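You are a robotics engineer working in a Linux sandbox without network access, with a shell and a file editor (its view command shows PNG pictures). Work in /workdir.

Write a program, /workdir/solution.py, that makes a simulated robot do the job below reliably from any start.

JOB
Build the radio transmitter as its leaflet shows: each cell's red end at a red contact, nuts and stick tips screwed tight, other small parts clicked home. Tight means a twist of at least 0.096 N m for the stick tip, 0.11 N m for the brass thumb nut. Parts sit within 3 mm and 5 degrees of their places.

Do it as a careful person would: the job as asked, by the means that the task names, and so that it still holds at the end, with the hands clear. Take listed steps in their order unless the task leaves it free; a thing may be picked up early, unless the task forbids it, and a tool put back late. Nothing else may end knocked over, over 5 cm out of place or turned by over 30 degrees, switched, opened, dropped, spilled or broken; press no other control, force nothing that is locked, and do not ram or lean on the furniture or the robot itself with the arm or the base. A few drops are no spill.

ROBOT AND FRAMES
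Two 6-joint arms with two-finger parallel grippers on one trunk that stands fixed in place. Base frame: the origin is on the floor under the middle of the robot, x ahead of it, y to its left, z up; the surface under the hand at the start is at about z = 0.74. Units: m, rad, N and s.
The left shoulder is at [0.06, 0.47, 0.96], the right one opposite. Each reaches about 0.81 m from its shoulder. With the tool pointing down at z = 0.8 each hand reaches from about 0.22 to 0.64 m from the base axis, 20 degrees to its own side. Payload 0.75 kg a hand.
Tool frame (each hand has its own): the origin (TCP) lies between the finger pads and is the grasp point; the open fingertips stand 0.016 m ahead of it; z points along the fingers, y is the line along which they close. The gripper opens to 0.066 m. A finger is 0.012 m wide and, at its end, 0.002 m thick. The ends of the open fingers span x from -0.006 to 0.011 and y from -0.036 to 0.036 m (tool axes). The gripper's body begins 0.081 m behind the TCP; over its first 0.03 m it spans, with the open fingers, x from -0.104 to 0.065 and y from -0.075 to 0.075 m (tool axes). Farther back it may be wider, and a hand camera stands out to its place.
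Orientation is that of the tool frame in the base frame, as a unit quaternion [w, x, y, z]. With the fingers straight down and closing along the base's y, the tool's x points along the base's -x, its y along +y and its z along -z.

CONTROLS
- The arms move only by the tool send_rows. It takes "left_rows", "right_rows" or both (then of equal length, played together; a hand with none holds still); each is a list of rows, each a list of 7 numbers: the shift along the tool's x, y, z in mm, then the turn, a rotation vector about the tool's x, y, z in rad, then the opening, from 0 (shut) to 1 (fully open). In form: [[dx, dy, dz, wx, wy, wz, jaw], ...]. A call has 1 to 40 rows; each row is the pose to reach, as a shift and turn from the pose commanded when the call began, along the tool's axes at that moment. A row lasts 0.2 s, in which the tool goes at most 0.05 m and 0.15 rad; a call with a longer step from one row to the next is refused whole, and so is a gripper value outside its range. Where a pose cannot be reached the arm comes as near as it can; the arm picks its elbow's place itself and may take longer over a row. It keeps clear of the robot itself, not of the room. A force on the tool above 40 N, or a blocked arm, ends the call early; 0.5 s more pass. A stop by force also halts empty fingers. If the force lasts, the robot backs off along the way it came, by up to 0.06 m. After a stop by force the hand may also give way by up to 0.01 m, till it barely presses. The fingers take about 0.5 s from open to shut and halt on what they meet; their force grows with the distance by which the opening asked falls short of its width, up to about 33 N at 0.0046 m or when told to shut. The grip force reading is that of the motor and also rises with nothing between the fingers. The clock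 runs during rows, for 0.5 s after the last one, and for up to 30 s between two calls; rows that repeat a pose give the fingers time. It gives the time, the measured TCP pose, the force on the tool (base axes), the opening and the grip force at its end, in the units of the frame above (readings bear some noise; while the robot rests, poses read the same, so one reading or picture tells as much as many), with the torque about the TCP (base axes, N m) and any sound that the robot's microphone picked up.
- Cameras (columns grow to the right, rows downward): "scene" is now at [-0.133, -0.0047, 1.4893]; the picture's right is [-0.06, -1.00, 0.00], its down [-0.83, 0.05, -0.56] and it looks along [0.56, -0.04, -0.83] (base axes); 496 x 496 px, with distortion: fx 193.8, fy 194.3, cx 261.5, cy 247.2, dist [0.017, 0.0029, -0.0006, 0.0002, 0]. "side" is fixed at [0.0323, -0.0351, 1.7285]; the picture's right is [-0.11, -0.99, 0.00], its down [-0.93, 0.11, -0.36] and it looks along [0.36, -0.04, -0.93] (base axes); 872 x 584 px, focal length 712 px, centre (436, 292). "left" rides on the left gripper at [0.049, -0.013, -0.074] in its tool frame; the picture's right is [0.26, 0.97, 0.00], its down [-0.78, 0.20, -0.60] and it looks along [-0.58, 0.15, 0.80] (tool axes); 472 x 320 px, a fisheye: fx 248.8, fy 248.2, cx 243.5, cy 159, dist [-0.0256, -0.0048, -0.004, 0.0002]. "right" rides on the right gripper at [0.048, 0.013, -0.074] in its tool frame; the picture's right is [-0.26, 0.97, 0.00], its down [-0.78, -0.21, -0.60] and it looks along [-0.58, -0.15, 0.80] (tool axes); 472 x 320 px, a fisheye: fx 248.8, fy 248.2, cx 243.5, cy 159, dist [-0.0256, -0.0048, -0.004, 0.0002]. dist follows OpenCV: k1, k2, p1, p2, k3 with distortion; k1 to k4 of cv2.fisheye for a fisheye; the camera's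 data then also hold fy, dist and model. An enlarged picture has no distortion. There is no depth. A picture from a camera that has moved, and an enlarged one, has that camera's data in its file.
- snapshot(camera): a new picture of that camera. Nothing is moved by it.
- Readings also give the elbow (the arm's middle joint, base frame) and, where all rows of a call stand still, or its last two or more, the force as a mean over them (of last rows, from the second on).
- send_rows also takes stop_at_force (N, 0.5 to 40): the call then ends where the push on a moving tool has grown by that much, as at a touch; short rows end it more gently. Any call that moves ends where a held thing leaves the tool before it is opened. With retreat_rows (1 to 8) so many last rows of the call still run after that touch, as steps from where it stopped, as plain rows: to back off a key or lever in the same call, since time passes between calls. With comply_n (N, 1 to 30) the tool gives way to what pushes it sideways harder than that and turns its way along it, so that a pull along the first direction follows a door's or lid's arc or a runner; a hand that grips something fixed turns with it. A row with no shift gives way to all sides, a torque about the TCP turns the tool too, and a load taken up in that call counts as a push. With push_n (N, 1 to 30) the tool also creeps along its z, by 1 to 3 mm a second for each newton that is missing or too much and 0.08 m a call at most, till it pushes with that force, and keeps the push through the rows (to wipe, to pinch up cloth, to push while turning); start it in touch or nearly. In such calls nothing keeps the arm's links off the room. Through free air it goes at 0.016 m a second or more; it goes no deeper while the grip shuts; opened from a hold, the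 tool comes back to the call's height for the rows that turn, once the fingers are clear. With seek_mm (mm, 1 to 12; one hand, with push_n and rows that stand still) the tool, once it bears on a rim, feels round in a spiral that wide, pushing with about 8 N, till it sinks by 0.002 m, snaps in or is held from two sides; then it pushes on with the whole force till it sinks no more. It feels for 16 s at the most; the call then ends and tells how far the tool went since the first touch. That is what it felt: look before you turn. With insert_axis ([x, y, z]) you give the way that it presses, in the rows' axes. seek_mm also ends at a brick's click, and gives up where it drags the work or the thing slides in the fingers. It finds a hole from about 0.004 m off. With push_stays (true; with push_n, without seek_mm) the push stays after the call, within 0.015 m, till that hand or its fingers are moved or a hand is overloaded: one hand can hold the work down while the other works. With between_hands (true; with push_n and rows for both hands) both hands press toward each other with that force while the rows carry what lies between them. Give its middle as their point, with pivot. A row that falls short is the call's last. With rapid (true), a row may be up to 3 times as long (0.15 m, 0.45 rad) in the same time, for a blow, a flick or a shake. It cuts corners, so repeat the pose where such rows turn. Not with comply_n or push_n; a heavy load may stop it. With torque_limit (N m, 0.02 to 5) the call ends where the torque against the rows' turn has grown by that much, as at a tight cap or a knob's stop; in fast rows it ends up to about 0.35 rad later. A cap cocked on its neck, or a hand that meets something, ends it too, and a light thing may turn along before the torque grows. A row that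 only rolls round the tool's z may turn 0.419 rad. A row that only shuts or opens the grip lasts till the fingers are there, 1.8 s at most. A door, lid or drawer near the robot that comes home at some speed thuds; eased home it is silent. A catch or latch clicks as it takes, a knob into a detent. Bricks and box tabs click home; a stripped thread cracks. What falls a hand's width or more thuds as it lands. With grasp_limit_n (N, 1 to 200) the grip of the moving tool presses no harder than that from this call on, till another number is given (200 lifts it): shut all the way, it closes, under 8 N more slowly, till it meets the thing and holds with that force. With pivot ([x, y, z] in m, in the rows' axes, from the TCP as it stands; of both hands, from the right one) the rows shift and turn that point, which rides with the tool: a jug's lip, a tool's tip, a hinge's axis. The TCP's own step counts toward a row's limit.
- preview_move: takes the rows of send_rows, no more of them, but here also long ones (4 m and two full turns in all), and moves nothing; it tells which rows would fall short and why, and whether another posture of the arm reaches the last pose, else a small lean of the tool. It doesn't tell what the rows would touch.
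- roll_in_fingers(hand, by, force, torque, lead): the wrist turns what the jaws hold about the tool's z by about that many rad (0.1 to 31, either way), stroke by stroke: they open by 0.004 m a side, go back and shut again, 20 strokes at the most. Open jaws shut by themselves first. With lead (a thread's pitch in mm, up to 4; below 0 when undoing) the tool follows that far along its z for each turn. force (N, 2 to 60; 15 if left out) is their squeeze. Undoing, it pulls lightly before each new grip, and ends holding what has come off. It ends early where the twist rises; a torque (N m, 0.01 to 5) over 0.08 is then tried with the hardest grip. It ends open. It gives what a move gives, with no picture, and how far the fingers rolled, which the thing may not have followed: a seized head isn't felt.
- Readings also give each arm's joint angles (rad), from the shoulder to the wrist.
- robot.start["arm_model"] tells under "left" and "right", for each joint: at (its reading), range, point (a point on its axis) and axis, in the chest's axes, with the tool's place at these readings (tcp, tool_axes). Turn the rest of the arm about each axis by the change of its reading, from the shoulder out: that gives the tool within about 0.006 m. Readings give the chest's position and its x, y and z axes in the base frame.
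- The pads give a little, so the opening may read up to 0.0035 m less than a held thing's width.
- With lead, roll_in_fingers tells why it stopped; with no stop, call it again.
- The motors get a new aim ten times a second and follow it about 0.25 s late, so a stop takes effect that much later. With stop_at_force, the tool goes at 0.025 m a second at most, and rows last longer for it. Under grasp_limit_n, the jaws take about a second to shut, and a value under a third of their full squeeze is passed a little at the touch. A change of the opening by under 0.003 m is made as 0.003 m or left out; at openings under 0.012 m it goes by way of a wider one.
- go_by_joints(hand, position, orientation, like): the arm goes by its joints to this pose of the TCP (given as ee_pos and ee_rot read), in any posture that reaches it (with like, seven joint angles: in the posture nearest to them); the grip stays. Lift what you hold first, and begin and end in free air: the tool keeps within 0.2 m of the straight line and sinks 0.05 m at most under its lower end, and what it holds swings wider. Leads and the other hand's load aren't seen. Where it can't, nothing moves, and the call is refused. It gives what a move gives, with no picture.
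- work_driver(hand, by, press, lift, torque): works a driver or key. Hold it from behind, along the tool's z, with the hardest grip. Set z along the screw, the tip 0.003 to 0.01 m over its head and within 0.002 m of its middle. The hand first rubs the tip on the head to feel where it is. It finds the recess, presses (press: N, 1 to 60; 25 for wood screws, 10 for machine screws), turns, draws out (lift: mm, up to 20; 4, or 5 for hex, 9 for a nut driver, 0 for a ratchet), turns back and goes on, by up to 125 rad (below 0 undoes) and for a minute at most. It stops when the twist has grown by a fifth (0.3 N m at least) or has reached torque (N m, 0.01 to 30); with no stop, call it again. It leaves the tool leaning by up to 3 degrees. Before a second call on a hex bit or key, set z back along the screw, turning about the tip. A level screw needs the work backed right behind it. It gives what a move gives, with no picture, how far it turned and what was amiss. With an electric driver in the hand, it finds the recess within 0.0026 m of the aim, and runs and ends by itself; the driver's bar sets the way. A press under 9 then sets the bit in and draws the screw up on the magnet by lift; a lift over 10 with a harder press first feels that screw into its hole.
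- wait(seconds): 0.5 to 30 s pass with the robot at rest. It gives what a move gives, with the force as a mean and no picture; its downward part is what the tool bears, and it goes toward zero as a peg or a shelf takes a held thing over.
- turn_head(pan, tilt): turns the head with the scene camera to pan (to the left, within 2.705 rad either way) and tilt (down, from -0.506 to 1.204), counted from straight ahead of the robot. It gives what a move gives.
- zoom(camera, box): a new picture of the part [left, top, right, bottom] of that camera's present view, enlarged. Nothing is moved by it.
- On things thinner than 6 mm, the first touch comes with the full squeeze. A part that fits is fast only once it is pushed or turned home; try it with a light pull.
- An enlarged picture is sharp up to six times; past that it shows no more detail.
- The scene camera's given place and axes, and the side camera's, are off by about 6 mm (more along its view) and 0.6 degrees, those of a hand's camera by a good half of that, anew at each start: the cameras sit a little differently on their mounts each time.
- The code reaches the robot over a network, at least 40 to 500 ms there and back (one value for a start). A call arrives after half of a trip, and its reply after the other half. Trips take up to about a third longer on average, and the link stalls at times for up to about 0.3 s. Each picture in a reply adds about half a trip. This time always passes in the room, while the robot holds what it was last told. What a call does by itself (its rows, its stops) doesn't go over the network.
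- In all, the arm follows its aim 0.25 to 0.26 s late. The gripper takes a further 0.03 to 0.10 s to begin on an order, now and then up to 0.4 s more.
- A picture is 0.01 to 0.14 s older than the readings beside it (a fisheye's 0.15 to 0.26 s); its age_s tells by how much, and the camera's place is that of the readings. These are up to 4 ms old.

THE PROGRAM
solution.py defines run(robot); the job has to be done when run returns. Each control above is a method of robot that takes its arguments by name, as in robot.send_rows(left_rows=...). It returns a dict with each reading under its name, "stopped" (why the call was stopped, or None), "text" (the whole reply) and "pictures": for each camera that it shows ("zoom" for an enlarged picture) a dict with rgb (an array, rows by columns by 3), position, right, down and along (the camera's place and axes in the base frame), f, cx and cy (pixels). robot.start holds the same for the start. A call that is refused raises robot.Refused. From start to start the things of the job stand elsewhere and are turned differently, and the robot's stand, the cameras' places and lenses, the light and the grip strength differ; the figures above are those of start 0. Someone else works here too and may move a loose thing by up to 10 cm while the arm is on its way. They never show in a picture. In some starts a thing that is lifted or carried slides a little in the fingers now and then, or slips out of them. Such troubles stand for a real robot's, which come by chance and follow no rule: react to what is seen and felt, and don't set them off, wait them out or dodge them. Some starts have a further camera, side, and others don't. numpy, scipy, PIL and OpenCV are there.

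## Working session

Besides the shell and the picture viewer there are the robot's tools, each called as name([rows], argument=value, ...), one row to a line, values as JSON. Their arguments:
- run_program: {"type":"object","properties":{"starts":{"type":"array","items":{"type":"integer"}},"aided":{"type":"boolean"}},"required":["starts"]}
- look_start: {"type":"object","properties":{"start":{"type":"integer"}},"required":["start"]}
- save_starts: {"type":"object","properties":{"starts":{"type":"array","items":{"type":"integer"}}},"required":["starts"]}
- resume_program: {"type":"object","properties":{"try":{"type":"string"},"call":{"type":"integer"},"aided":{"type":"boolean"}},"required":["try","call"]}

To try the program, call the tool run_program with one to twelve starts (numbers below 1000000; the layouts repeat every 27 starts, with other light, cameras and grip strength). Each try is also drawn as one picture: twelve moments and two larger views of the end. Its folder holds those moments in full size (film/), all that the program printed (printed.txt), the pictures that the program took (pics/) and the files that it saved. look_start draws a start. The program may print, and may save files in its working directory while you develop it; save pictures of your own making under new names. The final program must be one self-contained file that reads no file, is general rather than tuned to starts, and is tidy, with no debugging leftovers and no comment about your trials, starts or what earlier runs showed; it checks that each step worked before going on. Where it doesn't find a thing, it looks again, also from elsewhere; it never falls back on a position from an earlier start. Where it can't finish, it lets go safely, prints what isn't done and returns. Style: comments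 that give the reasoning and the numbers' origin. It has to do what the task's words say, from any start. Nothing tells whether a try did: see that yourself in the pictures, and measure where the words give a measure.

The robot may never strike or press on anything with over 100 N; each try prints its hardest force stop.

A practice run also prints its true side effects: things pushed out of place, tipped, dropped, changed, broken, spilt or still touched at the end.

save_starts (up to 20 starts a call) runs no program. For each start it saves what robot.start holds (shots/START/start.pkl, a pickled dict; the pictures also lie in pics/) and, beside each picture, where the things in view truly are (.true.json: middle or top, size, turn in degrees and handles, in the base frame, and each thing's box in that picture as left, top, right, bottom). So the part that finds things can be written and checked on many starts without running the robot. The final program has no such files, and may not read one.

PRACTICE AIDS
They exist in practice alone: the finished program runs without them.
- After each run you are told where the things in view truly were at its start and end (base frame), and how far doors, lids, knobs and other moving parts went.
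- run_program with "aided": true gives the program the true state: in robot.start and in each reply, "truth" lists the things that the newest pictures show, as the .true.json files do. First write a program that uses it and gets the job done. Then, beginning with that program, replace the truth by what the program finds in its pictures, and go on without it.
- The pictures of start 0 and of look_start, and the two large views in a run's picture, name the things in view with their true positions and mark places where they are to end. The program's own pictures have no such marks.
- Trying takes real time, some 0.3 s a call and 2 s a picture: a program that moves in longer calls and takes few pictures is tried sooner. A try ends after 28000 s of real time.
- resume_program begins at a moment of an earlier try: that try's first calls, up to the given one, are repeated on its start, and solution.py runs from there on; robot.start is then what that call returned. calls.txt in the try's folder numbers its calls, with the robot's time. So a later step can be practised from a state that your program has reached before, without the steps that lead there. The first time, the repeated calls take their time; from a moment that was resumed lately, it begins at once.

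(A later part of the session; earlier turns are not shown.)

View /tmp/m1.png

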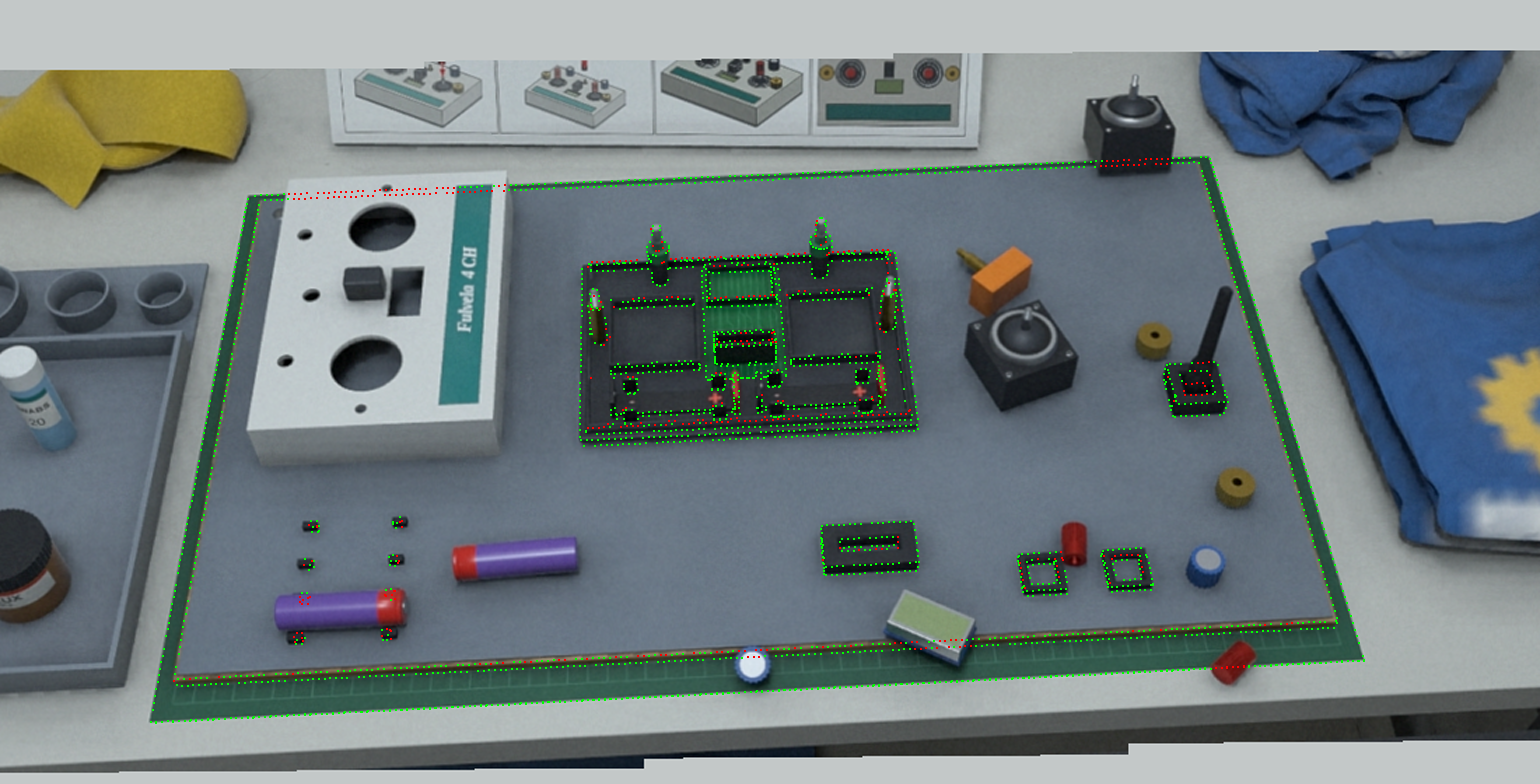

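```bash
cd /workdir && ls && wc -l src/*.py dev/*.py && cat src/00_head.py src/10_geometry.py src/15_kit.py
```

```text
__pycache__
dev
mont.py
old
pics
runs
shots
show_truth.py
solution.py
src
start0
summ.py
   14 src/00_head.py
  152 src/10_geometry.py
   76 src/15_kit.py
  273 src/20_vision.py
  156 src/25_finding.py
   59 src/30_kinematics.py
  304 src/40_hand.py
   61 dev/base.py
  102 dev/core.py
    6 dev/core2.py
  185 dev/exp.py
    6 dev/ld.py
   78 dev/models.py
    8 dev/sheet.py
   11 dev/show.py
 1491 total
"""Builds the radio transmitter kit with two arms, in the order of its leaflet.

The head camera finds the board, the case and the loose parts. Each hand camera first measures, on
the case, where its own arm truly is, and then measures each part before and after it is gripped.
A planner picks the hand and the grip, and sets a part down in between where it has to be turned
over or handed across. Parts are seated by feel, and every step is checked in a picture.
"""

import itertools
from dataclasses import dataclass

import cv2
import numpy as np
from scipy.spatial.transform import Rotation
# ----------------------------------------------------------------------------------------------
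# Rigid motions. Poses are 4 x 4 matrices, lengths are in mm and angles in rad throughout.
# ----------------------------------------------------------------------------------------------

DEG = np.pi / 180
EX, EY, EZ = np.eye(3)


def unit(v):
    return np.asarray(v, float) / max(np.linalg.norm(v), 1e-12)


def rot(v):
    """Rotation matrix of a rotation vector."""
    return cv2.Rodrigues(np.asarray(v, float))[0]


def rotvec(R):
    return Rotation.from_matrix(R).as_rotvec()


def angle_between(a, b):
    return float(np.arccos(np.clip(unit(a) @ unit(b), -1, 1)))


def swing(a, b):
    """The smallest rotation that takes direction a to direction b."""
    axis = np.cross(a, b)
    if np.linalg.norm(axis) < 1e-9:
        axis = np.cross(a, EX if abs(unit(a)[0]) < 0.9 else EY)
    return rot(unit(axis) * angle_between(a, b))


def pose(p=(0, 0, 0), R=None):
    T = np.eye(4)
    T[:3, 3] = p
    if R is not None:
        T[:3, :3] = R
    return T


def inv(T):
    return pose(-T[:3, :3].T @ T[:3, 3], T[:3, :3].T)


def apply(T, points):
    return np.asarray(points, float) @ T[:3, :3].T + T[:3, 3]


def shifted(T, d):
    return pose(T[:3, 3] + d, T[:3, :3])


def about(pivot, R):
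    """The motion that turns everything by R about a point."""
    return pose(pivot - R @ pivot, R)


def nudged(T, d):
    """T shifted by d[:3] and turned about its own origin by d[3:], both in the outer axes."""
    return pose(T[:3, 3] + d[:3], rot(d[3:]) @ T[:3, :3])


def gap(T, U):
    """The nudge that takes T to U."""
    return np.r_[U[:3, 3] - T[:3, 3], rotvec(U[:3, :3] @ T[:3, :3].T)]


def skew(v):
    return np.array([[0, -v[2], v[1]], [v[2], 0, -v[0]], [-v[1], v[0], 0]])


def spread(mm, degrees, axes=None):
    """Covariance of a nudge with these standard deviations (one or three each) along the axes."""
    C = np.diag(np.r_[np.ones(3) * mm, np.ones(3) * degrees * DEG] ** 2)
    if axes is None:
        return C
    A = np.kron(np.eye(2), axes)
    return A @ C @ A.T


# ----------------------------------------------------------------------------------------------
# Shapes: a mesh is a list of convex pieces, which can be drawn and have edges to look for.
# ----------------------------------------------------------------------------------------------

# The kit's colours, as the cameras show them on a level face.
PAINTS = dict(table=(190, 195, 195), board=(112, 128, 148), wood=(140, 105, 60), mat=(55, 115, 95),
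              black=(52, 54, 62), hole=(25, 26, 30), metal=(170, 175, 185), white=(235, 238, 240),
              green=(45, 125, 75), teal=(50, 145, 145), lime=(180, 215, 160), blue=(70, 118, 205),
              purple=(125, 85, 200), red=(190, 40, 40), orange=(250, 165, 95), gold=(205, 180, 70),
              brass=(150, 120, 45), bore=(70, 60, 30))
PAINT = {name: number for number, name in enumerate(PAINTS)}


class Piece:
    """The convex solid between a lower and an upper ring of points (counter-clockwise from above).

    On a round piece the edges between the side faces count only where they form the outline.
    """

    def __init__(self, low, high, colour, top=None, bottom=None, is_round=False):
        self.low, self.high, self.is_round = np.array(low, float), np.array(high, float), is_round
        self.colours = colour, top or colour, bottom or colour


def ring(points, z):
    return np.c_[points, np.full(len(points), z)]


def oblong(x, y, dx, dy, z):
    return ring(np.array([[-1, -1], [1, -1], [1, 1], [-1, 1]]) * [dx / 2, dy / 2] + [x, y], z)


def block(x, y, dx, dy, z0, z1, colour, top=None):
    return Piece(oblong(x, y, dx, dy, z0), oblong(x, y, dx, dy, z1), colour, top)


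def rod(r, z0, z1, colour, at=(0, 0), r1=None, sides=24, top=None, bottom=None, phase=0.0):
    a = phase + np.arange(sides) * 2 * np.pi / sides
    circle = np.c_[np.cos(a), np.sin(a)]
    return Piece(ring(circle * r + at, z0), ring(circle * (r if r1 is None else r1) + at, z1),
                 colour, top, bottom, sides > 8)


def fence(x, y, dx, dy, wall, z0, z1, colour):
    """Four walls round an opening of dx by dy."""
    return ([block(x + s * (dx + wall) / 2, y, wall, dy + 2 * wall, z0, z1, colour) for s in (-1, 1)]
            + [block(x, y + s * (dy + wall) / 2, dx, wall, z0, z1, colour) for s in (-1, 1)])


class Mesh:
    def __init__(self, pieces):
        self.pieces = pieces
        self.faces, colours, ends, sides, smooth = [], [], [], [], []
        for piece in pieces:
            low, high, n, k = piece.low, piece.high, len(piece.low), len(self.faces)
            self.faces += [high, low[::-1]]
            colours += [piece.colours[1], piece.colours[2]] + [piece.colours[0]] * n
            for i in range(n):
                j = (i + 1) % n
                self.faces.append(np.array([low[i], low[j], high[j], high[i]]))
                ends += [(high[i], high[j]), (low[i], low[j]), (low[j], high[j])]
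                sides += [(k + 2 + i, k), (k + 2 + i, k + 1), (k + 2 + i, k + 2 + j)]
                smooth += [False, False, piece.is_round]
        self.paints, self.ends = np.array([PAINT[c] for c in colours]), np.array(ends)
        self.colours = np.array([PAINTS[c] for c in colours], np.float32)
        self.sides, self.smooth = np.array(sides), np.array(smooth)
        self.normals = np.array([unit(np.cross(f[len(f) // 2] - f[0], f[3 * len(f) // 4] - f[len(f) // 4]))
                                 for f in self.faces])
        self.levels = np.array([n @ f.mean(0) for n, f in zip(self.normals, self.faces)])
        self.points = np.vstack(self.faces)
        self.first = np.cumsum([0] + [len(f) for f in self.faces])
# ----------------------------------------------------------------------------------------------
# The kit. Sizes are measured in hand-camera pictures, to about 0.3 mm. The bench frame has its
# origin on the board's top under the case's middle, x towards the leaflet and y to the left.
# A part's own frame has its origin in the middle of its underside, z up as it is fitted.
# ----------------------------------------------------------------------------------------------

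TABLE = -8.0                                # the board is this thick
BOARD_X, BOARD_Y = (-200, 140), (-300, 300)


def board_pieces():
    pieces = [block(-30, 0, 340, 600, TABLE + 1, 0, 'wood', top='board'),
              block(-33, 0, 376, 624, TABLE, TABLE + 1, 'mat')]
    pieces += fence(-50, -255, 17, 17, 6, 0, 12, 'black')           # holds the aerial
    pieces += fence(-145, -60, 7.4, 31.4, 9, 0, 8, 'black')         # for the display
    for y in (-150, -195):                                          # for the stick tips
        pieces += fence(-165, y, 15, 15, 4, 0, 5, 'black')
    return pieces + [block(x + a * 11, 215 + b * 20, 3, 7, 0, 5, 'black')       # cradles for the cells
                     for x in (-170, -125) for a in (-1, 1) for b in (-1, 1)]


def case_pieces():
    pieces = [block(0, 0, 132, 190, 0, 5.5, 'black'), block(15, 0, 84, 46, 5.5, 5.6, 'green')]
    pieces += fence(0, 0, 120, 178.3, 2.1, 5.5, 11.4, 'black')      # the rim that centres the cover
    pieces += fence(42, 0, 25, 37, 2.1, 5.6, 11.5, 'black')         # the radio's socket
    pieces += fence(-12, 0, 8, 32, 1.6, 5.6, 23, 'black') + [block(-12, 0, 8, 32, 5.6, 16, 'hole')]     # the display's
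    for s in (1, -1):
        pieces += fence(6, s * 52, 47, 47, 2.2, 5.5, 11.5, 'black')                     # a stick unit's
        pot, stud, y = (51, s * 48), (6, s * 84), s * 41
        pieces += [rod(4.9, 5.5, 27.4, 'black', pot), rod(6.5, 27.4, 33.6, 'green', pot),
                   rod(2.9, 33.6, 50.4, 'metal', pot),
                   rod(4.35, 5.5, 37, 'brass', stud, sides=6, phase=np.pi / 6), rod(2.4, 37, 47.8, 'metal', stud)]
        # A cell's bay: its bed, a red contact at the -y end, a black one, and four clips.
        pieces += [block(-44, y, 13.9, 66.5, 5.5, 8.6, 'black'), block(-44, y - 34.6, 17.5, 2.65, 5.5, 21.4, 'red'),
                   block(-44, y + 34.6, 17.5, 2.65, 5.5, 21.4, 'black')]
        pieces += [block(-44 + a * 10.9, y + b * 25, 2, 7.5, 5.5, 17.9, 'black') for a in (1, -1) for b in (1, -1)]
    return pieces


def cover_pieces():
    """Holes are drawn as thin dark discs."""
    pieces = [block(0, 0, 132, 190, 0, 34, 'metal', top='white'), block(10, 0, 20, 12, 34, 50, 'black'),
              block(-47, 0, 21.7, 167, 34, 34.05, 'teal'), block(-12, 0, 18.3, 37.2, 34, 34.05, 'black'),
              rod(4.9, 34, 34.05, 'hole', (42, 0), sides=12)]
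    for s in (1, -1):
        pieces += [rod(19.8, 34, 34.05, 'black', (6, s * 52), sides=32), rod(3, 34, 34.05, 'black', (6, s * 84), sides=12),
                   rod(4.4, 34, 34.05, 'hole', (51, s * 48), sides=12)]
    return pieces


def finger_pieces(opening):
    """The fingers in the tool frame: wedges that thicken towards the gripper's body."""
    def section(s, x0, x1, inner, outer, z):
        return oblong((x0 + x1) / 2, s * (opening + inner + outer) / 2, x1 - x0, outer - inner, z)

    return [piece for s in (1, -1) for piece in (
        Piece(section(s, -17, 18, 2.5, 27, -36), section(s, -1.5, 9, 0, 2.2, 16), 'black'),
        Piece(section(s, -25, 22, 5, 42, -81), section(s, -17, 18, 2.5, 27, -36), 'black'))]


BOARD, CASE = Mesh(board_pieces()), Mesh(case_pieces())
SHAPES = dict(
    cell=[rod(9, 0, 52, 'purple', bottom='metal'), rod(9, 52, 64.6, 'red', top='metal')],
    stick=[block(0, 0, 46, 46, 0, 29.5, 'black'), rod(18.3, 29.5, 34.5, 'metal', top='white', sides=32),
           rod(15.5, 34.5, 34.6, 'black', sides=32), rod(2.8, 34.5, 49.5, 'black', sides=12),
           rod(2.2, 49.5, 57, 'metal', sides=12)],
    radio=[Piece(oblong(0, 0, 21, 33, 0), oblong(0, 0, 24, 36, 1.5), 'orange'), block(0, 0, 24, 36, 1.5, 16, 'orange'),
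           rod(3.8, 16, 35, 'gold', sides=12), rod(2.4, 35, 43, 'gold', sides=12)],
    display=[block(0, 0, 6, 30, 0, 7, 'black'), block(0, 0, 24, 42, 7, 8.6, 'blue'),
             block(0, 0, 21.4, 39.4, 8.6, 19, 'metal', top='white'), block(0, 0, 17, 36, 19, 19.05, 'lime')],
    cover=cover_pieces(),
    nut=[rod(6, 0, 3.5, 'gold'), rod(9.85, 3.5, 13, 'gold'), rod(2.8, 13, 13.05, 'bore', sides=12),
         rod(3.6, -0.05, 0, 'bore', sides=12)],
    knob=[rod(9, 0, 15, 'blue'), rod(6.4, 15, 15.2, 'metal'), rod(3, -0.05, 0, 'hole', sides=12)],
    tip=[rod(6.3, 0, 8, 'red'), rod(6.6, 8, 20, 'red'), rod(2.8, -0.05, 0, 'hole', sides=12)],
    aerial=[rod(6.4, 0, 26, 'black'), rod(6.4, 26, 34, 'black', r1=4.5), rod(4.5, 34, 91, 'black', r1=3.8)])
```

```bash
cd /workdir && cat src/20_vision.py src/25_finding.py
```

```text
# ----------------------------------------------------------------------------------------------
# Seeing: draw the shapes as a camera would see them, then move them till their edges lie on the
# picture's edges.
# ----------------------------------------------------------------------------------------------

class View:
    """An undistorted picture and the camera's pose T (x right, y down, z along its sight)."""

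    def __init__(self, rgb, f, cx, cy, T):
        self.rgb, self.f, self.centre, self.T = rgb, f, np.array([cx, cy]), T
        self.size = rgb.shape[1::-1]
        self.smooth = cv2.GaussianBlur(rgb.astype(np.float32), (0, 0), 0.7)

    def project(self, points):
        c = apply(inv(self.T), points)
        return self.f * c[..., :2] / np.maximum(c[..., 2:], 1e-3) + self.centre

    def ray(self, pixel):
        return self.T[:3, :3] @ unit(np.r_[(np.asarray(pixel) - self.centre) / self.f, 1])

    def on_level(self, pixel, z):
        d = self.ray(pixel)
        return self.T[:3, 3] + d * (z - self.T[2, 3]) / d[2]

    def inside(self, pixels, margin=0):
        return np.all((pixels >= margin) & (pixels <= np.array(self.size) - 1 - margin), axis=-1)


def tone(rgb):
    """Brightness on a scale where a step is a ratio, so edges of black plastic count as well."""
    return np.log(np.asarray(rgb, np.float32) + 25)


def clip_near(points, near=4.0):
    kept = []
    for a, b in zip(points, np.roll(points, -1, 0)):
        if a[2] >= near:
            kept.append(a)
        if (a[2] >= near) != (b[2] >= near):
            kept.append(a + (b - a) * (near - a[2]) / (b[2] - a[2]))
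    return np.array(kept)


class Drawing:
    """What a view would show of things [(mesh, pose)]: colour, paint, 1 / depth and whose each pixel is."""

    def __init__(self, view, things, over=None):
        W, H = view.size
        if over is None:
            self.rgb = np.full((H, W, 3), PAINTS['table'], np.float32)
            self.nearness, self.paint = np.zeros((H, W), np.float32), np.full((H, W), PAINT['table'], np.uint8)
        else:
            self.rgb, self.nearness, self.paint = over.rgb.copy(), over.nearness.copy(), over.paint.copy()
        self.owner = np.full((H, W), -1, np.int16)
        xs = ((np.arange(W) - view.centre[0]) / view.f).astype(np.float32)
        ys = ((np.arange(H) - view.centre[1]) / view.f).astype(np.float32)
        for number, (mesh, T) in enumerate(things):
            M = inv(view.T) @ T
            normals = mesh.normals @ M[:3, :3].T
            levels = mesh.levels + normals @ M[:3, 3]
            points = apply(M, mesh.points)
            pixels = view.f * points[:, :2] / np.maximum(points[:, 2:], 4.0) + view.centre
            starts = mesh.first[:-1]
            low, high = np.minimum.reduceat(pixels, starts), np.maximum.reduceat(pixels, starts)
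            cut = np.minimum.reduceat(points[:, 2], starts) < 4.0
            shown = (levels < -1e-6) & (np.maximum.reduceat(points[:, 2], starts) > 4.0)
            shown &= cut | np.all((high >= 0) & (low < view.size), 1)
            # The room is lit from above: upright faces come out about half as bright as level ones.
            shade = 0.58 + 0.42 * np.clip(mesh.normals @ T[2, :3], -0.3, 1)
            for k in np.flatnonzero(shown):
                corners = pixels[mesh.first[k]:mesh.first[k + 1]]
                if cut[k]:
                    clipped = clip_near(points[mesh.first[k]:mesh.first[k + 1]])
                    corners = view.f * clipped[:, :2] / clipped[:, 2:] + view.centre
                x0, y0 = np.maximum(corners.min(0), 0).astype(int)
                x1, y1 = np.minimum(corners.max(0) + 2, view.size).astype(int)
                if x1 <= x0 or y1 <= y0:
                    continue
                mask = np.zeros((y1 - y0, x1 - x0), np.uint8)
                cv2.fillConvexPoly(mask, np.round((corners - (x0, y0)) * 16).astype(np.int32), 1, shift=4)
                a, b, c = (normals[k] / levels[k]).astype(np.float32)
                near = np.minimum((a * xs[x0:x1] + c)[None] + (b * ys[y0:y1])[:, None],
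                                  1 / max(points[mesh.first[k]:mesh.first[k + 1], 2].min(), 4.0))
                box = np.s_[y0:y1, x0:x1]
                mask = (mask > 0) & (near > self.nearness[box])
                np.copyto(self.nearness[box], near, where=mask)
                self.rgb[box][mask] = mesh.colours[k] * shade[k]
                self.paint[box][mask] = mesh.paints[k]
                self.owner[box][mask] = number


def sample(image, pixels):
    pixels = pixels.astype(np.float32)
    return cv2.remap(image, pixels[..., 0], pixels[..., 1], cv2.INTER_LINEAR, borderMode=cv2.BORDER_REPLICATE)


class Edges:
    """Points on the visible edges of a mesh, each with the picture's profile across its edge."""

    def __init__(self, view, mesh, T, drawing, reach, most=700):
        eye = apply(inv(T), view.T[:3, 3])
        facing = (mesh.normals @ eye > mesh.levels)[mesh.sides]
        which = np.flatnonzero(np.where(mesh.smooth, facing.sum(1) == 1, facing.any(1)))
        depth = apply(inv(view.T) @ T, mesh.ends[which])[..., 2]
        which = which[depth.min(1) > 8]
        ends = view.project(apply(T, mesh.ends[which]))
        length = np.minimum(np.linalg.norm(ends[:, 1] - ends[:, 0], axis=1), 1500)
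        # One point every 4 px along all the edges laid end to end.
        total = np.cumsum(length)
        at = np.arange(2.0, total[-1] if len(total) else 0, 4.0)
        k = np.searchsorted(total, at)
        share = 1 - (total[k] - at) / length[k]
        local = mesh.ends[which[k], 0] * (1 - share[:, None]) + mesh.ends[which[k], 1] * share[:, None]
        world = apply(T, local)
        pixels = view.project(world)
        along = (ends[k, 1] - ends[k, 0]) / np.linalg.norm(ends[k, 1] - ends[k, 0], axis=1)[:, None]
        across = along[:, ::-1] * [1, -1]
        keep = view.inside(pixels, 4)
        self.count = 0
        if keep.sum() < 3:
            return
        edge, share, local, world, pixels, along, across = (
            v[keep] for v in (which[k], share, local, world, pixels, along, across))
        depth = apply(inv(view.T), world)[:, 2]
        # An edge shows where nothing stands before it and the drawing's colour changes across it.
        both = pixels[:, None] + np.array([-1.6, 1.6])[:, None] * across[:, None]
        column, row = np.round(both).astype(int).transpose(2, 0, 1)
        behind = 1 / np.maximum(drawing.nearness[row, column], 1e-9)
        step = np.diff(tone(drawing.rgb[row, column]), axis=1)[:, 0]
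        contrast = np.linalg.norm(step, axis=1)
        slack = 1.0 + 5 * depth / view.f
        keep = (behind.min(1) > depth - 2.5 * slack) & (contrast > 0.12) & (drawing.owner[row, column] >= 0).any(1)
        keep &= behind.max(1) > depth - 0.5 * slack
        keep = np.flatnonzero(keep)
        keep = keep[np.linspace(0, len(keep) - 1, min(len(keep), most)).astype(int)]
        self.count = len(keep)
        if not self.count:
            return
        self.view, self.edge, self.share, self.local = view, edge[keep], share[keep], local[keep]
        self.pixels, self.across, self.reach = pixels[keep], across[keep], reach
        self.contrast = contrast[keep]
        offsets = np.arange(-reach - 1, reach + 2)[:, None] * self.across[:, None] + self.pixels[:, None]
        profile = sum(sample(view.smooth, offsets + s * along[keep][:, None]) for s in (-1.3, 0, 1.3)) / 3
        slope = (profile[:, 2:] - profile[:, :-2]) / 2
        # Only a step of the expected sense counts; a fair one scores about 1, however strong.
        sense = step[keep] / self.contrast[:, None]
        self.rise = np.einsum('ntc,nc->nt', slope, sense)
        ratio = np.einsum('ntc,nc->nt', slope / (profile[:, 1:-1] + 25), sense)
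        self.score = np.tanh(np.maximum(ratio, 0) / (0.03 + 0.09 * self.contrast[:, None]))

    def offsets(self, T):
        """How far the points have moved across their edges at pose T, and the rate per nudge."""
        view, world = self.view, apply(T, self.local)
        c = apply(inv(view.T), world)
        moved = np.sum((view.project(world) - self.pixels) * self.across, 1)
        rate = np.c_[self.across, -np.sum(self.across * c[:, :2], 1) / c[:, 2]] * (view.f / c[:, 2:])
        rate = rate @ view.T[:3, :3].T
        return moved, np.c_[rate, np.cross(world - T[:3, 3], rate)]

    def nearest_step(self, moved, width):
        """For each point the likeliest step within about width px of where it is, and its score."""
        rise, t = self.rise, np.arange(-self.reach + 1, self.reach)
        peak = (rise[:, 1:-1] >= rise[:, :-2]) & (rise[:, 1:-1] > rise[:, 2:])
        merit = peak * self.score[:, 1:-1] * np.exp(-0.5 * ((t - moved[:, None]) / width) ** 2)
        k, rows = merit.argmax(1), np.arange(self.count)
        a, b, c = rise[rows, k], rise[rows, k + 1], rise[rows, k + 2]
        fine = np.clip(0.5 * (a - c) / np.minimum(a - 2 * b + c, -1e-6), -0.5, 0.5)
        return t[k] + fine, self.score[rows, k + 1] * (merit[rows, k] > 0.01)


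def search(edge_sets, T, cov, rng):
    """The nudge, of those that cov allows, that puts the most edge points on steps in the pictures."""
    rates = np.vstack([e.offsets(T)[1] for e in edge_sets])
    scores = np.vstack([e.score for e in edge_sets])
    some = np.linspace(0, len(rates) - 1, min(len(rates), 260)).astype(int)
    rates, scores, reach = rates[some], scores[some], edge_sets[0].reach
    root = np.linalg.cholesky(cov + 1e-12 * np.eye(6))
    rates = (rates @ root).astype(np.float32)
    rows = np.arange(len(rates)) * (2 * reach + 1)
    # Steps in the search shrink fastest along the directions that move the picture most.
    gains, axes = np.linalg.eigh(rates.T @ rates / len(rates))
    gains = np.sqrt(np.maximum(gains, 1e-9))
    crowd = rng.normal(size=(1500, 6)) * 1.1
    crowd[0] = 0
    for blur in (5.0, 3.5, 2.4, 1.6, 1.1, 0.8):
        if blur > 0.45 * reach:
            continue
        half = int(2.5 * blur) + 1
        bell = np.exp(-0.5 * (np.arange(-half, half + 1) / blur) ** 2)
        padded = np.pad(scores, ((0, 0), (half, half)))
        table = np.max([w * padded[:, i:i + 2 * reach + 1] for i, w in enumerate(bell)], axis=0)
        table[:, [0, -1]] = 0
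        for _ in range(2):
            at = np.clip(np.round(crowd.astype(np.float32) @ rates.T).astype(np.int32) + reach, 0, 2 * reach)
            merit = table.ravel()[at + rows].mean(1) - 0.004 * np.sum(crowd ** 2, 1)
            best = crowd[np.argsort(-merit)[:40]]
            steps = rng.normal(size=(40, 14, 6)) * np.minimum(0.6 * blur / gains, 0.6) @ axes.T
            crowd = np.vstack([best, (best[:, None] + steps).reshape(-1, 6)])
    return root @ crowd[0]


@dataclass
class Fit:
    T: np.ndarray
    cov: np.ndarray
    match: float        # share of the edge points that lie on a step in the picture
    count: int


def align(views, mesh, T, cov, backdrops=None, play=0.0, seek=True):
    """The mesh's pose that fits the views, starting from T with covariance cov.

    backdrops holds, for each view, a Drawing of everything else, which may hide parts of the mesh.
    Each camera may be about play mm off its given place.
    """
    backdrops = backdrops or [None] * len(views)
    start, prior, rng = T, np.linalg.inv(cov + 1e-12 * np.eye(6)), np.random.default_rng(0)
    slips, play = np.zeros((len(views), 3)), max(play, 1e-3)

    def edges(reach):
        found = [Edges(v, mesh, shifted(T, s), Drawing(v, [(mesh, shifted(T, s))], b), reach)
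                 for v, b, s in zip(views, backdrops, slips)]
        return {k: e for k, e in enumerate(found) if e.count}

    sets = edges(7)
    if seek and sets:
        rates = np.vstack([e.offsets(T)[1] for e in sets.values()])
        doubt = np.sqrt(np.percentile(np.sum(rates @ (cov + spread(play, 0)) * rates, 1), 80))
        T = nudged(T, search(list(edges(int(np.clip(3 * doubt, 6, 60))).values()), T, cov, rng))
        if play > 0.1 and len(views) > 1:
            for k, e in edges(int(np.clip(3 * play * np.abs(rates[:, :3]).max(), 6, 30))).items():
                slips[k] = search([e], T, spread(play, 0), rng)[:3]
        sets = edges(7)
    for widths in ((2.5, 1.8, 1.3, 1.0), (1.5, 1.0, 0.8, 0.8)):
        count = sum(e.count for e in sets.values())
        if count < 8:
            return Fit(start, cov, 0.0, 0)
        for width in widths:
            information = np.eye(6 + slips.size) / play ** 2
            information[:6, :6] = prior
            pull, hits = np.r_[prior @ gap(T, start), -slips.ravel() / play ** 2], 0
            for k, e in sets.items():
                moved, rate = e.offsets(shifted(T, slips[k]))
                rate = np.c_[rate, np.kron(np.eye(len(views))[k], rate[:, :3])]
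                found, score = e.nearest_step(moved, width)
                weight = score / (1 + ((found - moved) / (0.7 * width)) ** 2) ** 2
                # Neighbouring points err together (blur, bevels), so each counts as 1.5 px of noise.
                information += rate.T * weight @ rate / 1.5 ** 2
                pull += rate.T @ (weight * (found - moved)) / 1.5 ** 2
                hits += np.sum((score > 0.35) & (np.abs(found - moved) < 1.3))
            after = np.linalg.inv(information)
            step = after @ pull
            T, slips = nudged(T, step[:6]), slips + step[6:].reshape(-1, 3)
        if widths[0] > 2:
            sets = edges(7)
    return Fit(T, after[:6, :6], hits / count, count)


def mosaic(views, middle, size):
    """One view from several that were taken from the same place, looking at a point."""
    eye = views[0].T[:3, 3]
    along = unit(middle - eye)
    right = unit(np.cross(along, EZ))
    whole = View(np.zeros((size[1], size[0], 3), np.uint8), max(v.f for v in views), (size[0] - 1) / 2, (size[1] - 1) / 2,
                 pose(eye, np.c_[right, np.cross(along, right), along]))
    rays = np.dstack([*np.meshgrid(*((np.arange(n) - c) / whole.f for n, c in zip(size, whole.centre))), np.ones(size[::-1])])
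    rgb, best = np.zeros(whole.rgb.shape), np.zeros(size[::-1])
    for view in views:
        pixels = view.project(apply(whole.T, 1000 * rays))
        inset = np.minimum(pixels, np.array(view.size) - 1 - pixels).min(2)
        rgb[inset > best], best = sample(view.rgb, pixels)[inset > best], np.maximum(inset, best)
    rgb[best == 0] = PAINTS['table']
    return View(rgb.astype(np.uint8), whole.f, *whole.centre, whole.T)
# ----------------------------------------------------------------------------------------------
# Finding a part by its colours, in any attitude, before its edges give the exact pose.
# ----------------------------------------------------------------------------------------------

# Each colour is a ray in the plane of log(R / G) and log(B / G): its bearing and half width in
# degrees, and the distance from grey at which it begins. The grey-blue board lies 0.2 along 'blue'.
HUES = dict(purple=(72, 22, 0.24), red=(0, 16, 0.4), orange=(-44, 21, 0.33), gold=(-79, 14, 0.2),
            lime=(-112, 17, 0.13), green=(-158, 14, 0.5), teal=(176, 11, 0.28), blue=(130, 22, 0.33))


def ramp(x, low, high):
    return np.clip((x - low) / (high - low), 0, 1)


def colour_maps(view, backdrop=None):
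    """How well each pixel fits each paint, from 0 to 1."""
    log = np.log(view.smooth + 12)
    a, b = log[..., 0] - log[..., 1], log[..., 2] - log[..., 1]
    bearing, strength, light = np.arctan2(b, a) / DEG, np.hypot(a, b), view.smooth.mean(2)
    maps = {name: ramp(np.abs((bearing - middle + 180) % 360 - 180), half + 3, half - 3) * ramp(strength, 0.8 * least, 1.2 * least)
            for name, (middle, half, least) in HUES.items()}
    plain = 1 - np.max(list(maps.values()), axis=0)
    # Exposure varies, so dark and bright are judged against the board.
    board = (strength < 0.3) & (b - a > 0.08)
    if backdrop is not None and np.sum(board & (backdrop.paint == PAINT['board'])) > 2000:
        board &= backdrop.paint == PAINT['board']
    light = light / (np.percentile(light[board], 60) if board.sum() > 500 else light.mean())
    maps.update(black=plain * ramp(light, 0.8, 0.6), white=plain * (0.4 + 0.6 * ramp(light, 1.05, 1.35)),
                hole=ramp(light, 0.7, 0.4), metal=0.6 * plain)
    return maps


def ground(points):
    """The height of the board or table under each point."""
    on = ((points[..., 0] > BOARD_X[0]) & (points[..., 0] < BOARD_X[1])
          & (points[..., 1] > BOARD_Y[0]) & (points[..., 1] < BOARD_Y[1]))
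    return np.where(on, 0.0, TABLE)


class Looks:
    """A part from 160 sides: for each, points spread evenly over its outline's area, and their paints."""

    def __init__(self, mesh, points=110):
        low, high = mesh.points.min(0), mesh.points.max(0)
        self.middle, self.radius = (low + high) / 2, np.linalg.norm(mesh.points - (low + high) / 2, axis=1).max()
        z, a = np.linspace(-0.994, 0.994, 160), np.arange(160) * np.pi * (3 - np.sqrt(5))
        self.sides = np.c_[np.sqrt(1 - z ** 2) * np.cos(a), np.sqrt(1 - z ** 2) * np.sin(a), z]
        corners = np.unique(mesh.points.round(1), axis=0)
        self.corners = corners[np.unique((corners @ self.sides.T).argmax(0))] - self.middle
        self.points, self.paints, self.areas, rng = [], [], [], np.random.default_rng(0)
        view = View(np.zeros((64, 64, 3)), 31 * 1000 / self.radius, 31.5, 31.5, None)
        for side in self.sides:
            view.T = pose(self.middle + 1000 * side, swing(EZ, -side))
            drawing = Drawing(view, [(mesh, np.eye(4))])
            rows, columns = np.nonzero(drawing.owner >= 0)
            self.areas.append(len(rows) * (self.radius / 31) ** 2)
            some = ((np.arange(points) + rng.random(points)) * len(rows) / points).astype(int)
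            rows, columns = rows[some], columns[some]
            rays = np.c_[(np.c_[columns, rows] - view.centre) / view.f, np.ones(points)]
            self.points.append(apply(view.T, rays / drawing.nearness[rows, columns][:, None]) - self.middle)
            self.paints.append(drawing.paint[rows, columns])
        self.points, self.areas = np.array(self.points, np.float32), np.array(self.areas)
        self.used, paints = np.unique(self.paints, return_inverse=True)
        self.paints = paints.reshape(len(self.sides), points)


class Evidence:
    """What one view says for and against a part at a given pose near a point."""

    def __init__(self, view, maps, backdrop, looks, near):
        self.view, self.looks = view, looks
        depth = apply(inv(view.T), near)[2]
        self.scale = view.f / depth
        half = int(self.scale * (looks.radius + 25))
        middle = np.clip(np.round(view.project(near)).astype(int), 0, np.array(view.size) - 1)
        self.corner = np.maximum(middle - half, 0)
        box = np.s_[self.corner[1]:middle[1] + half + 1, self.corner[0]:middle[0] + half + 1]
        hidden = backdrop.nearness[box] > 1 / max(depth - looks.radius, 10)
        self.gains = []
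        for paint in looks.used:
            name = list(PAINTS)[paint]
            gain = 2 * maps[name][box] - 1 if name in maps else np.zeros(hidden.shape, np.float32)
            # The colour of a known thing is no sign of the part, nor is the lack of it behind one.
            known = cv2.dilate((backdrop.paint[box] == paint).astype(np.uint8), np.ones((5, 5))) > 0
            self.gains.append(np.where(hidden, 0, np.where(known, np.minimum(gain, 0), gain)).astype(np.float32))
        self.blur(0.3)

    def blur(self, mm):
        self.blurred = np.pad([cv2.GaussianBlur(g, (0, 0), mm * self.scale) for g in self.gains], ((0, 0), (1, 1), (1, 1)))

    def weigh(self, middles, turns):
        """For many poses: the mean gain over the outline, and its area."""
        view, looks = self.view, self.looks
        side = (np.einsum('nij,ni->nj', turns, view.T[:3, 3] - middles) @ looks.sides.T).argmax(1)
        to_camera = (view.T[:3, :3].T @ turns).astype(np.float32)
        c = looks.points[side] @ to_camera.transpose(0, 2, 1) + apply(inv(view.T), middles)[:, None].astype(np.float32)
        pixels = (view.f * c[..., :2] / c[..., 2:] + (view.centre - self.corner + 1.5)).astype(np.int32)
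        rows, columns = (np.clip(pixels[..., 1 - k], 0, self.blurred.shape[1 + k] - 1) for k in (0, 1))
        return self.blurred[looks.paints[side], rows, columns].mean(1), looks.areas[side]


def colour_merit(evidence, middles, turns):
    """The share of a typical outline that is rightly coloured, less the share that is wrongly so."""
    looks = evidence[0].looks
    merit = np.mean([np.multiply(*e.weigh(middles, turns)) for e in evidence], axis=0) / looks.areas.mean()
    # A loose part rests on the board or the table, or on a holder's wall a few mm above.
    corners = looks.corners @ turns.transpose(0, 2, 1) + middles[:, None]
    clear = (corners[..., 2] - ground(corners)).min(1)
    return merit - 0.004 * np.minimum(clear + 1, 0) ** 2 - 0.001 * np.maximum(clear - 1, 0) ** 2


def colour_poses(evidence, near, doubt, symmetry, most=3):
    """The distinct poses that best explain the colours round a point, best first, with their merits."""
    looks, rng = evidence[0].looks, np.random.default_rng(0)
    turns = np.concatenate([Rotation.random(1500, random_state=0).as_matrix(),
                            [about_z(a) @ about_y(b) @ about_z(c) for a in np.arange(24) * 15 * DEG
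                             for b, c in ((0, 0), (0, 0), (np.pi / 2, 0), (np.pi / 2, np.pi / 2)) for _ in range(5)]])
    middles = near + rng.normal(size=(len(turns), 3)) * 0.5 * doubt
    if len(evidence) == 1:
        # One view tells no distance; the part lies where the line of sight sets it on the ground.
        sight = unit(near - evidence[0].view.T[:3, 3])
        middles += np.outer(ground(middles) - (turns[:, 2] @ looks.corners.T).min(1) - middles[:, 2], sight / sight[2])
    keep = 60
    for step in (1.0, 0.8, 0.6, 0.45, 0.35, 0.25, 0.18, 0.12, 0.08):
        for e in evidence:
            e.blur(max(0.5 * step * doubt, 0.3))
        merit = colour_merit(evidence, middles, turns)
        # Each line of descent goes on by itself, so that different attitudes stay in the race.
        best = np.argsort(-merit)[:keep] if step == 1 else merit.reshape(-1, 20).argmax(1) + 20 * np.arange(len(merit) // 20)
        best = best[np.argsort(-merit[best])[:keep]]
        found, keep = (middles[best], turns[best], merit[best]), max(int(0.8 * keep), 16)
        jolt = rng.normal(size=(len(best), 20, 6)) * step * rng.uniform(0.2, 1, (len(best), 20, 1))
        jolt[:, 0] = 0
        middles = (found[0][:, None] + 0.8 * doubt * jolt[..., :3]).reshape(-1, 3)
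        turns = Rotation.from_rotvec(0.3 * jolt[..., 3:].reshape(-1, 3)).as_matrix() @ np.repeat(found[1], 20, 0)
    poses = []
    for middle, turn, merit in zip(*found):
        T = pose(middle - turn @ looks.middle, turn)
        if all(mismatch(T, other, symmetry)[1] > 25 * DEG for other, _ in poses):
            poses.append((T, merit))
    return poses[:most]


def nearest_twin(T, like, symmetry):
    """Of the poses that look the same as T (symmetry: how many per turn about z, 0 if round), the one nearest to like."""
    R = T[:3, :3].T @ like[:3, :3]
    spin = np.arctan2(R[1, 0] - R[0, 1], R[0, 0] + R[1, 1])
    if symmetry:
        spin = np.round(spin * symmetry / (2 * np.pi)) * 2 * np.pi / symmetry
    return T @ pose(R=about_z(spin))


def mismatch(T, U, symmetry):
    """The distance and the angle between two poses of a part."""
    g = gap(nearest_twin(T, U, symmetry), U)
    return np.linalg.norm(g[:3]), np.linalg.norm(g[3:])
```

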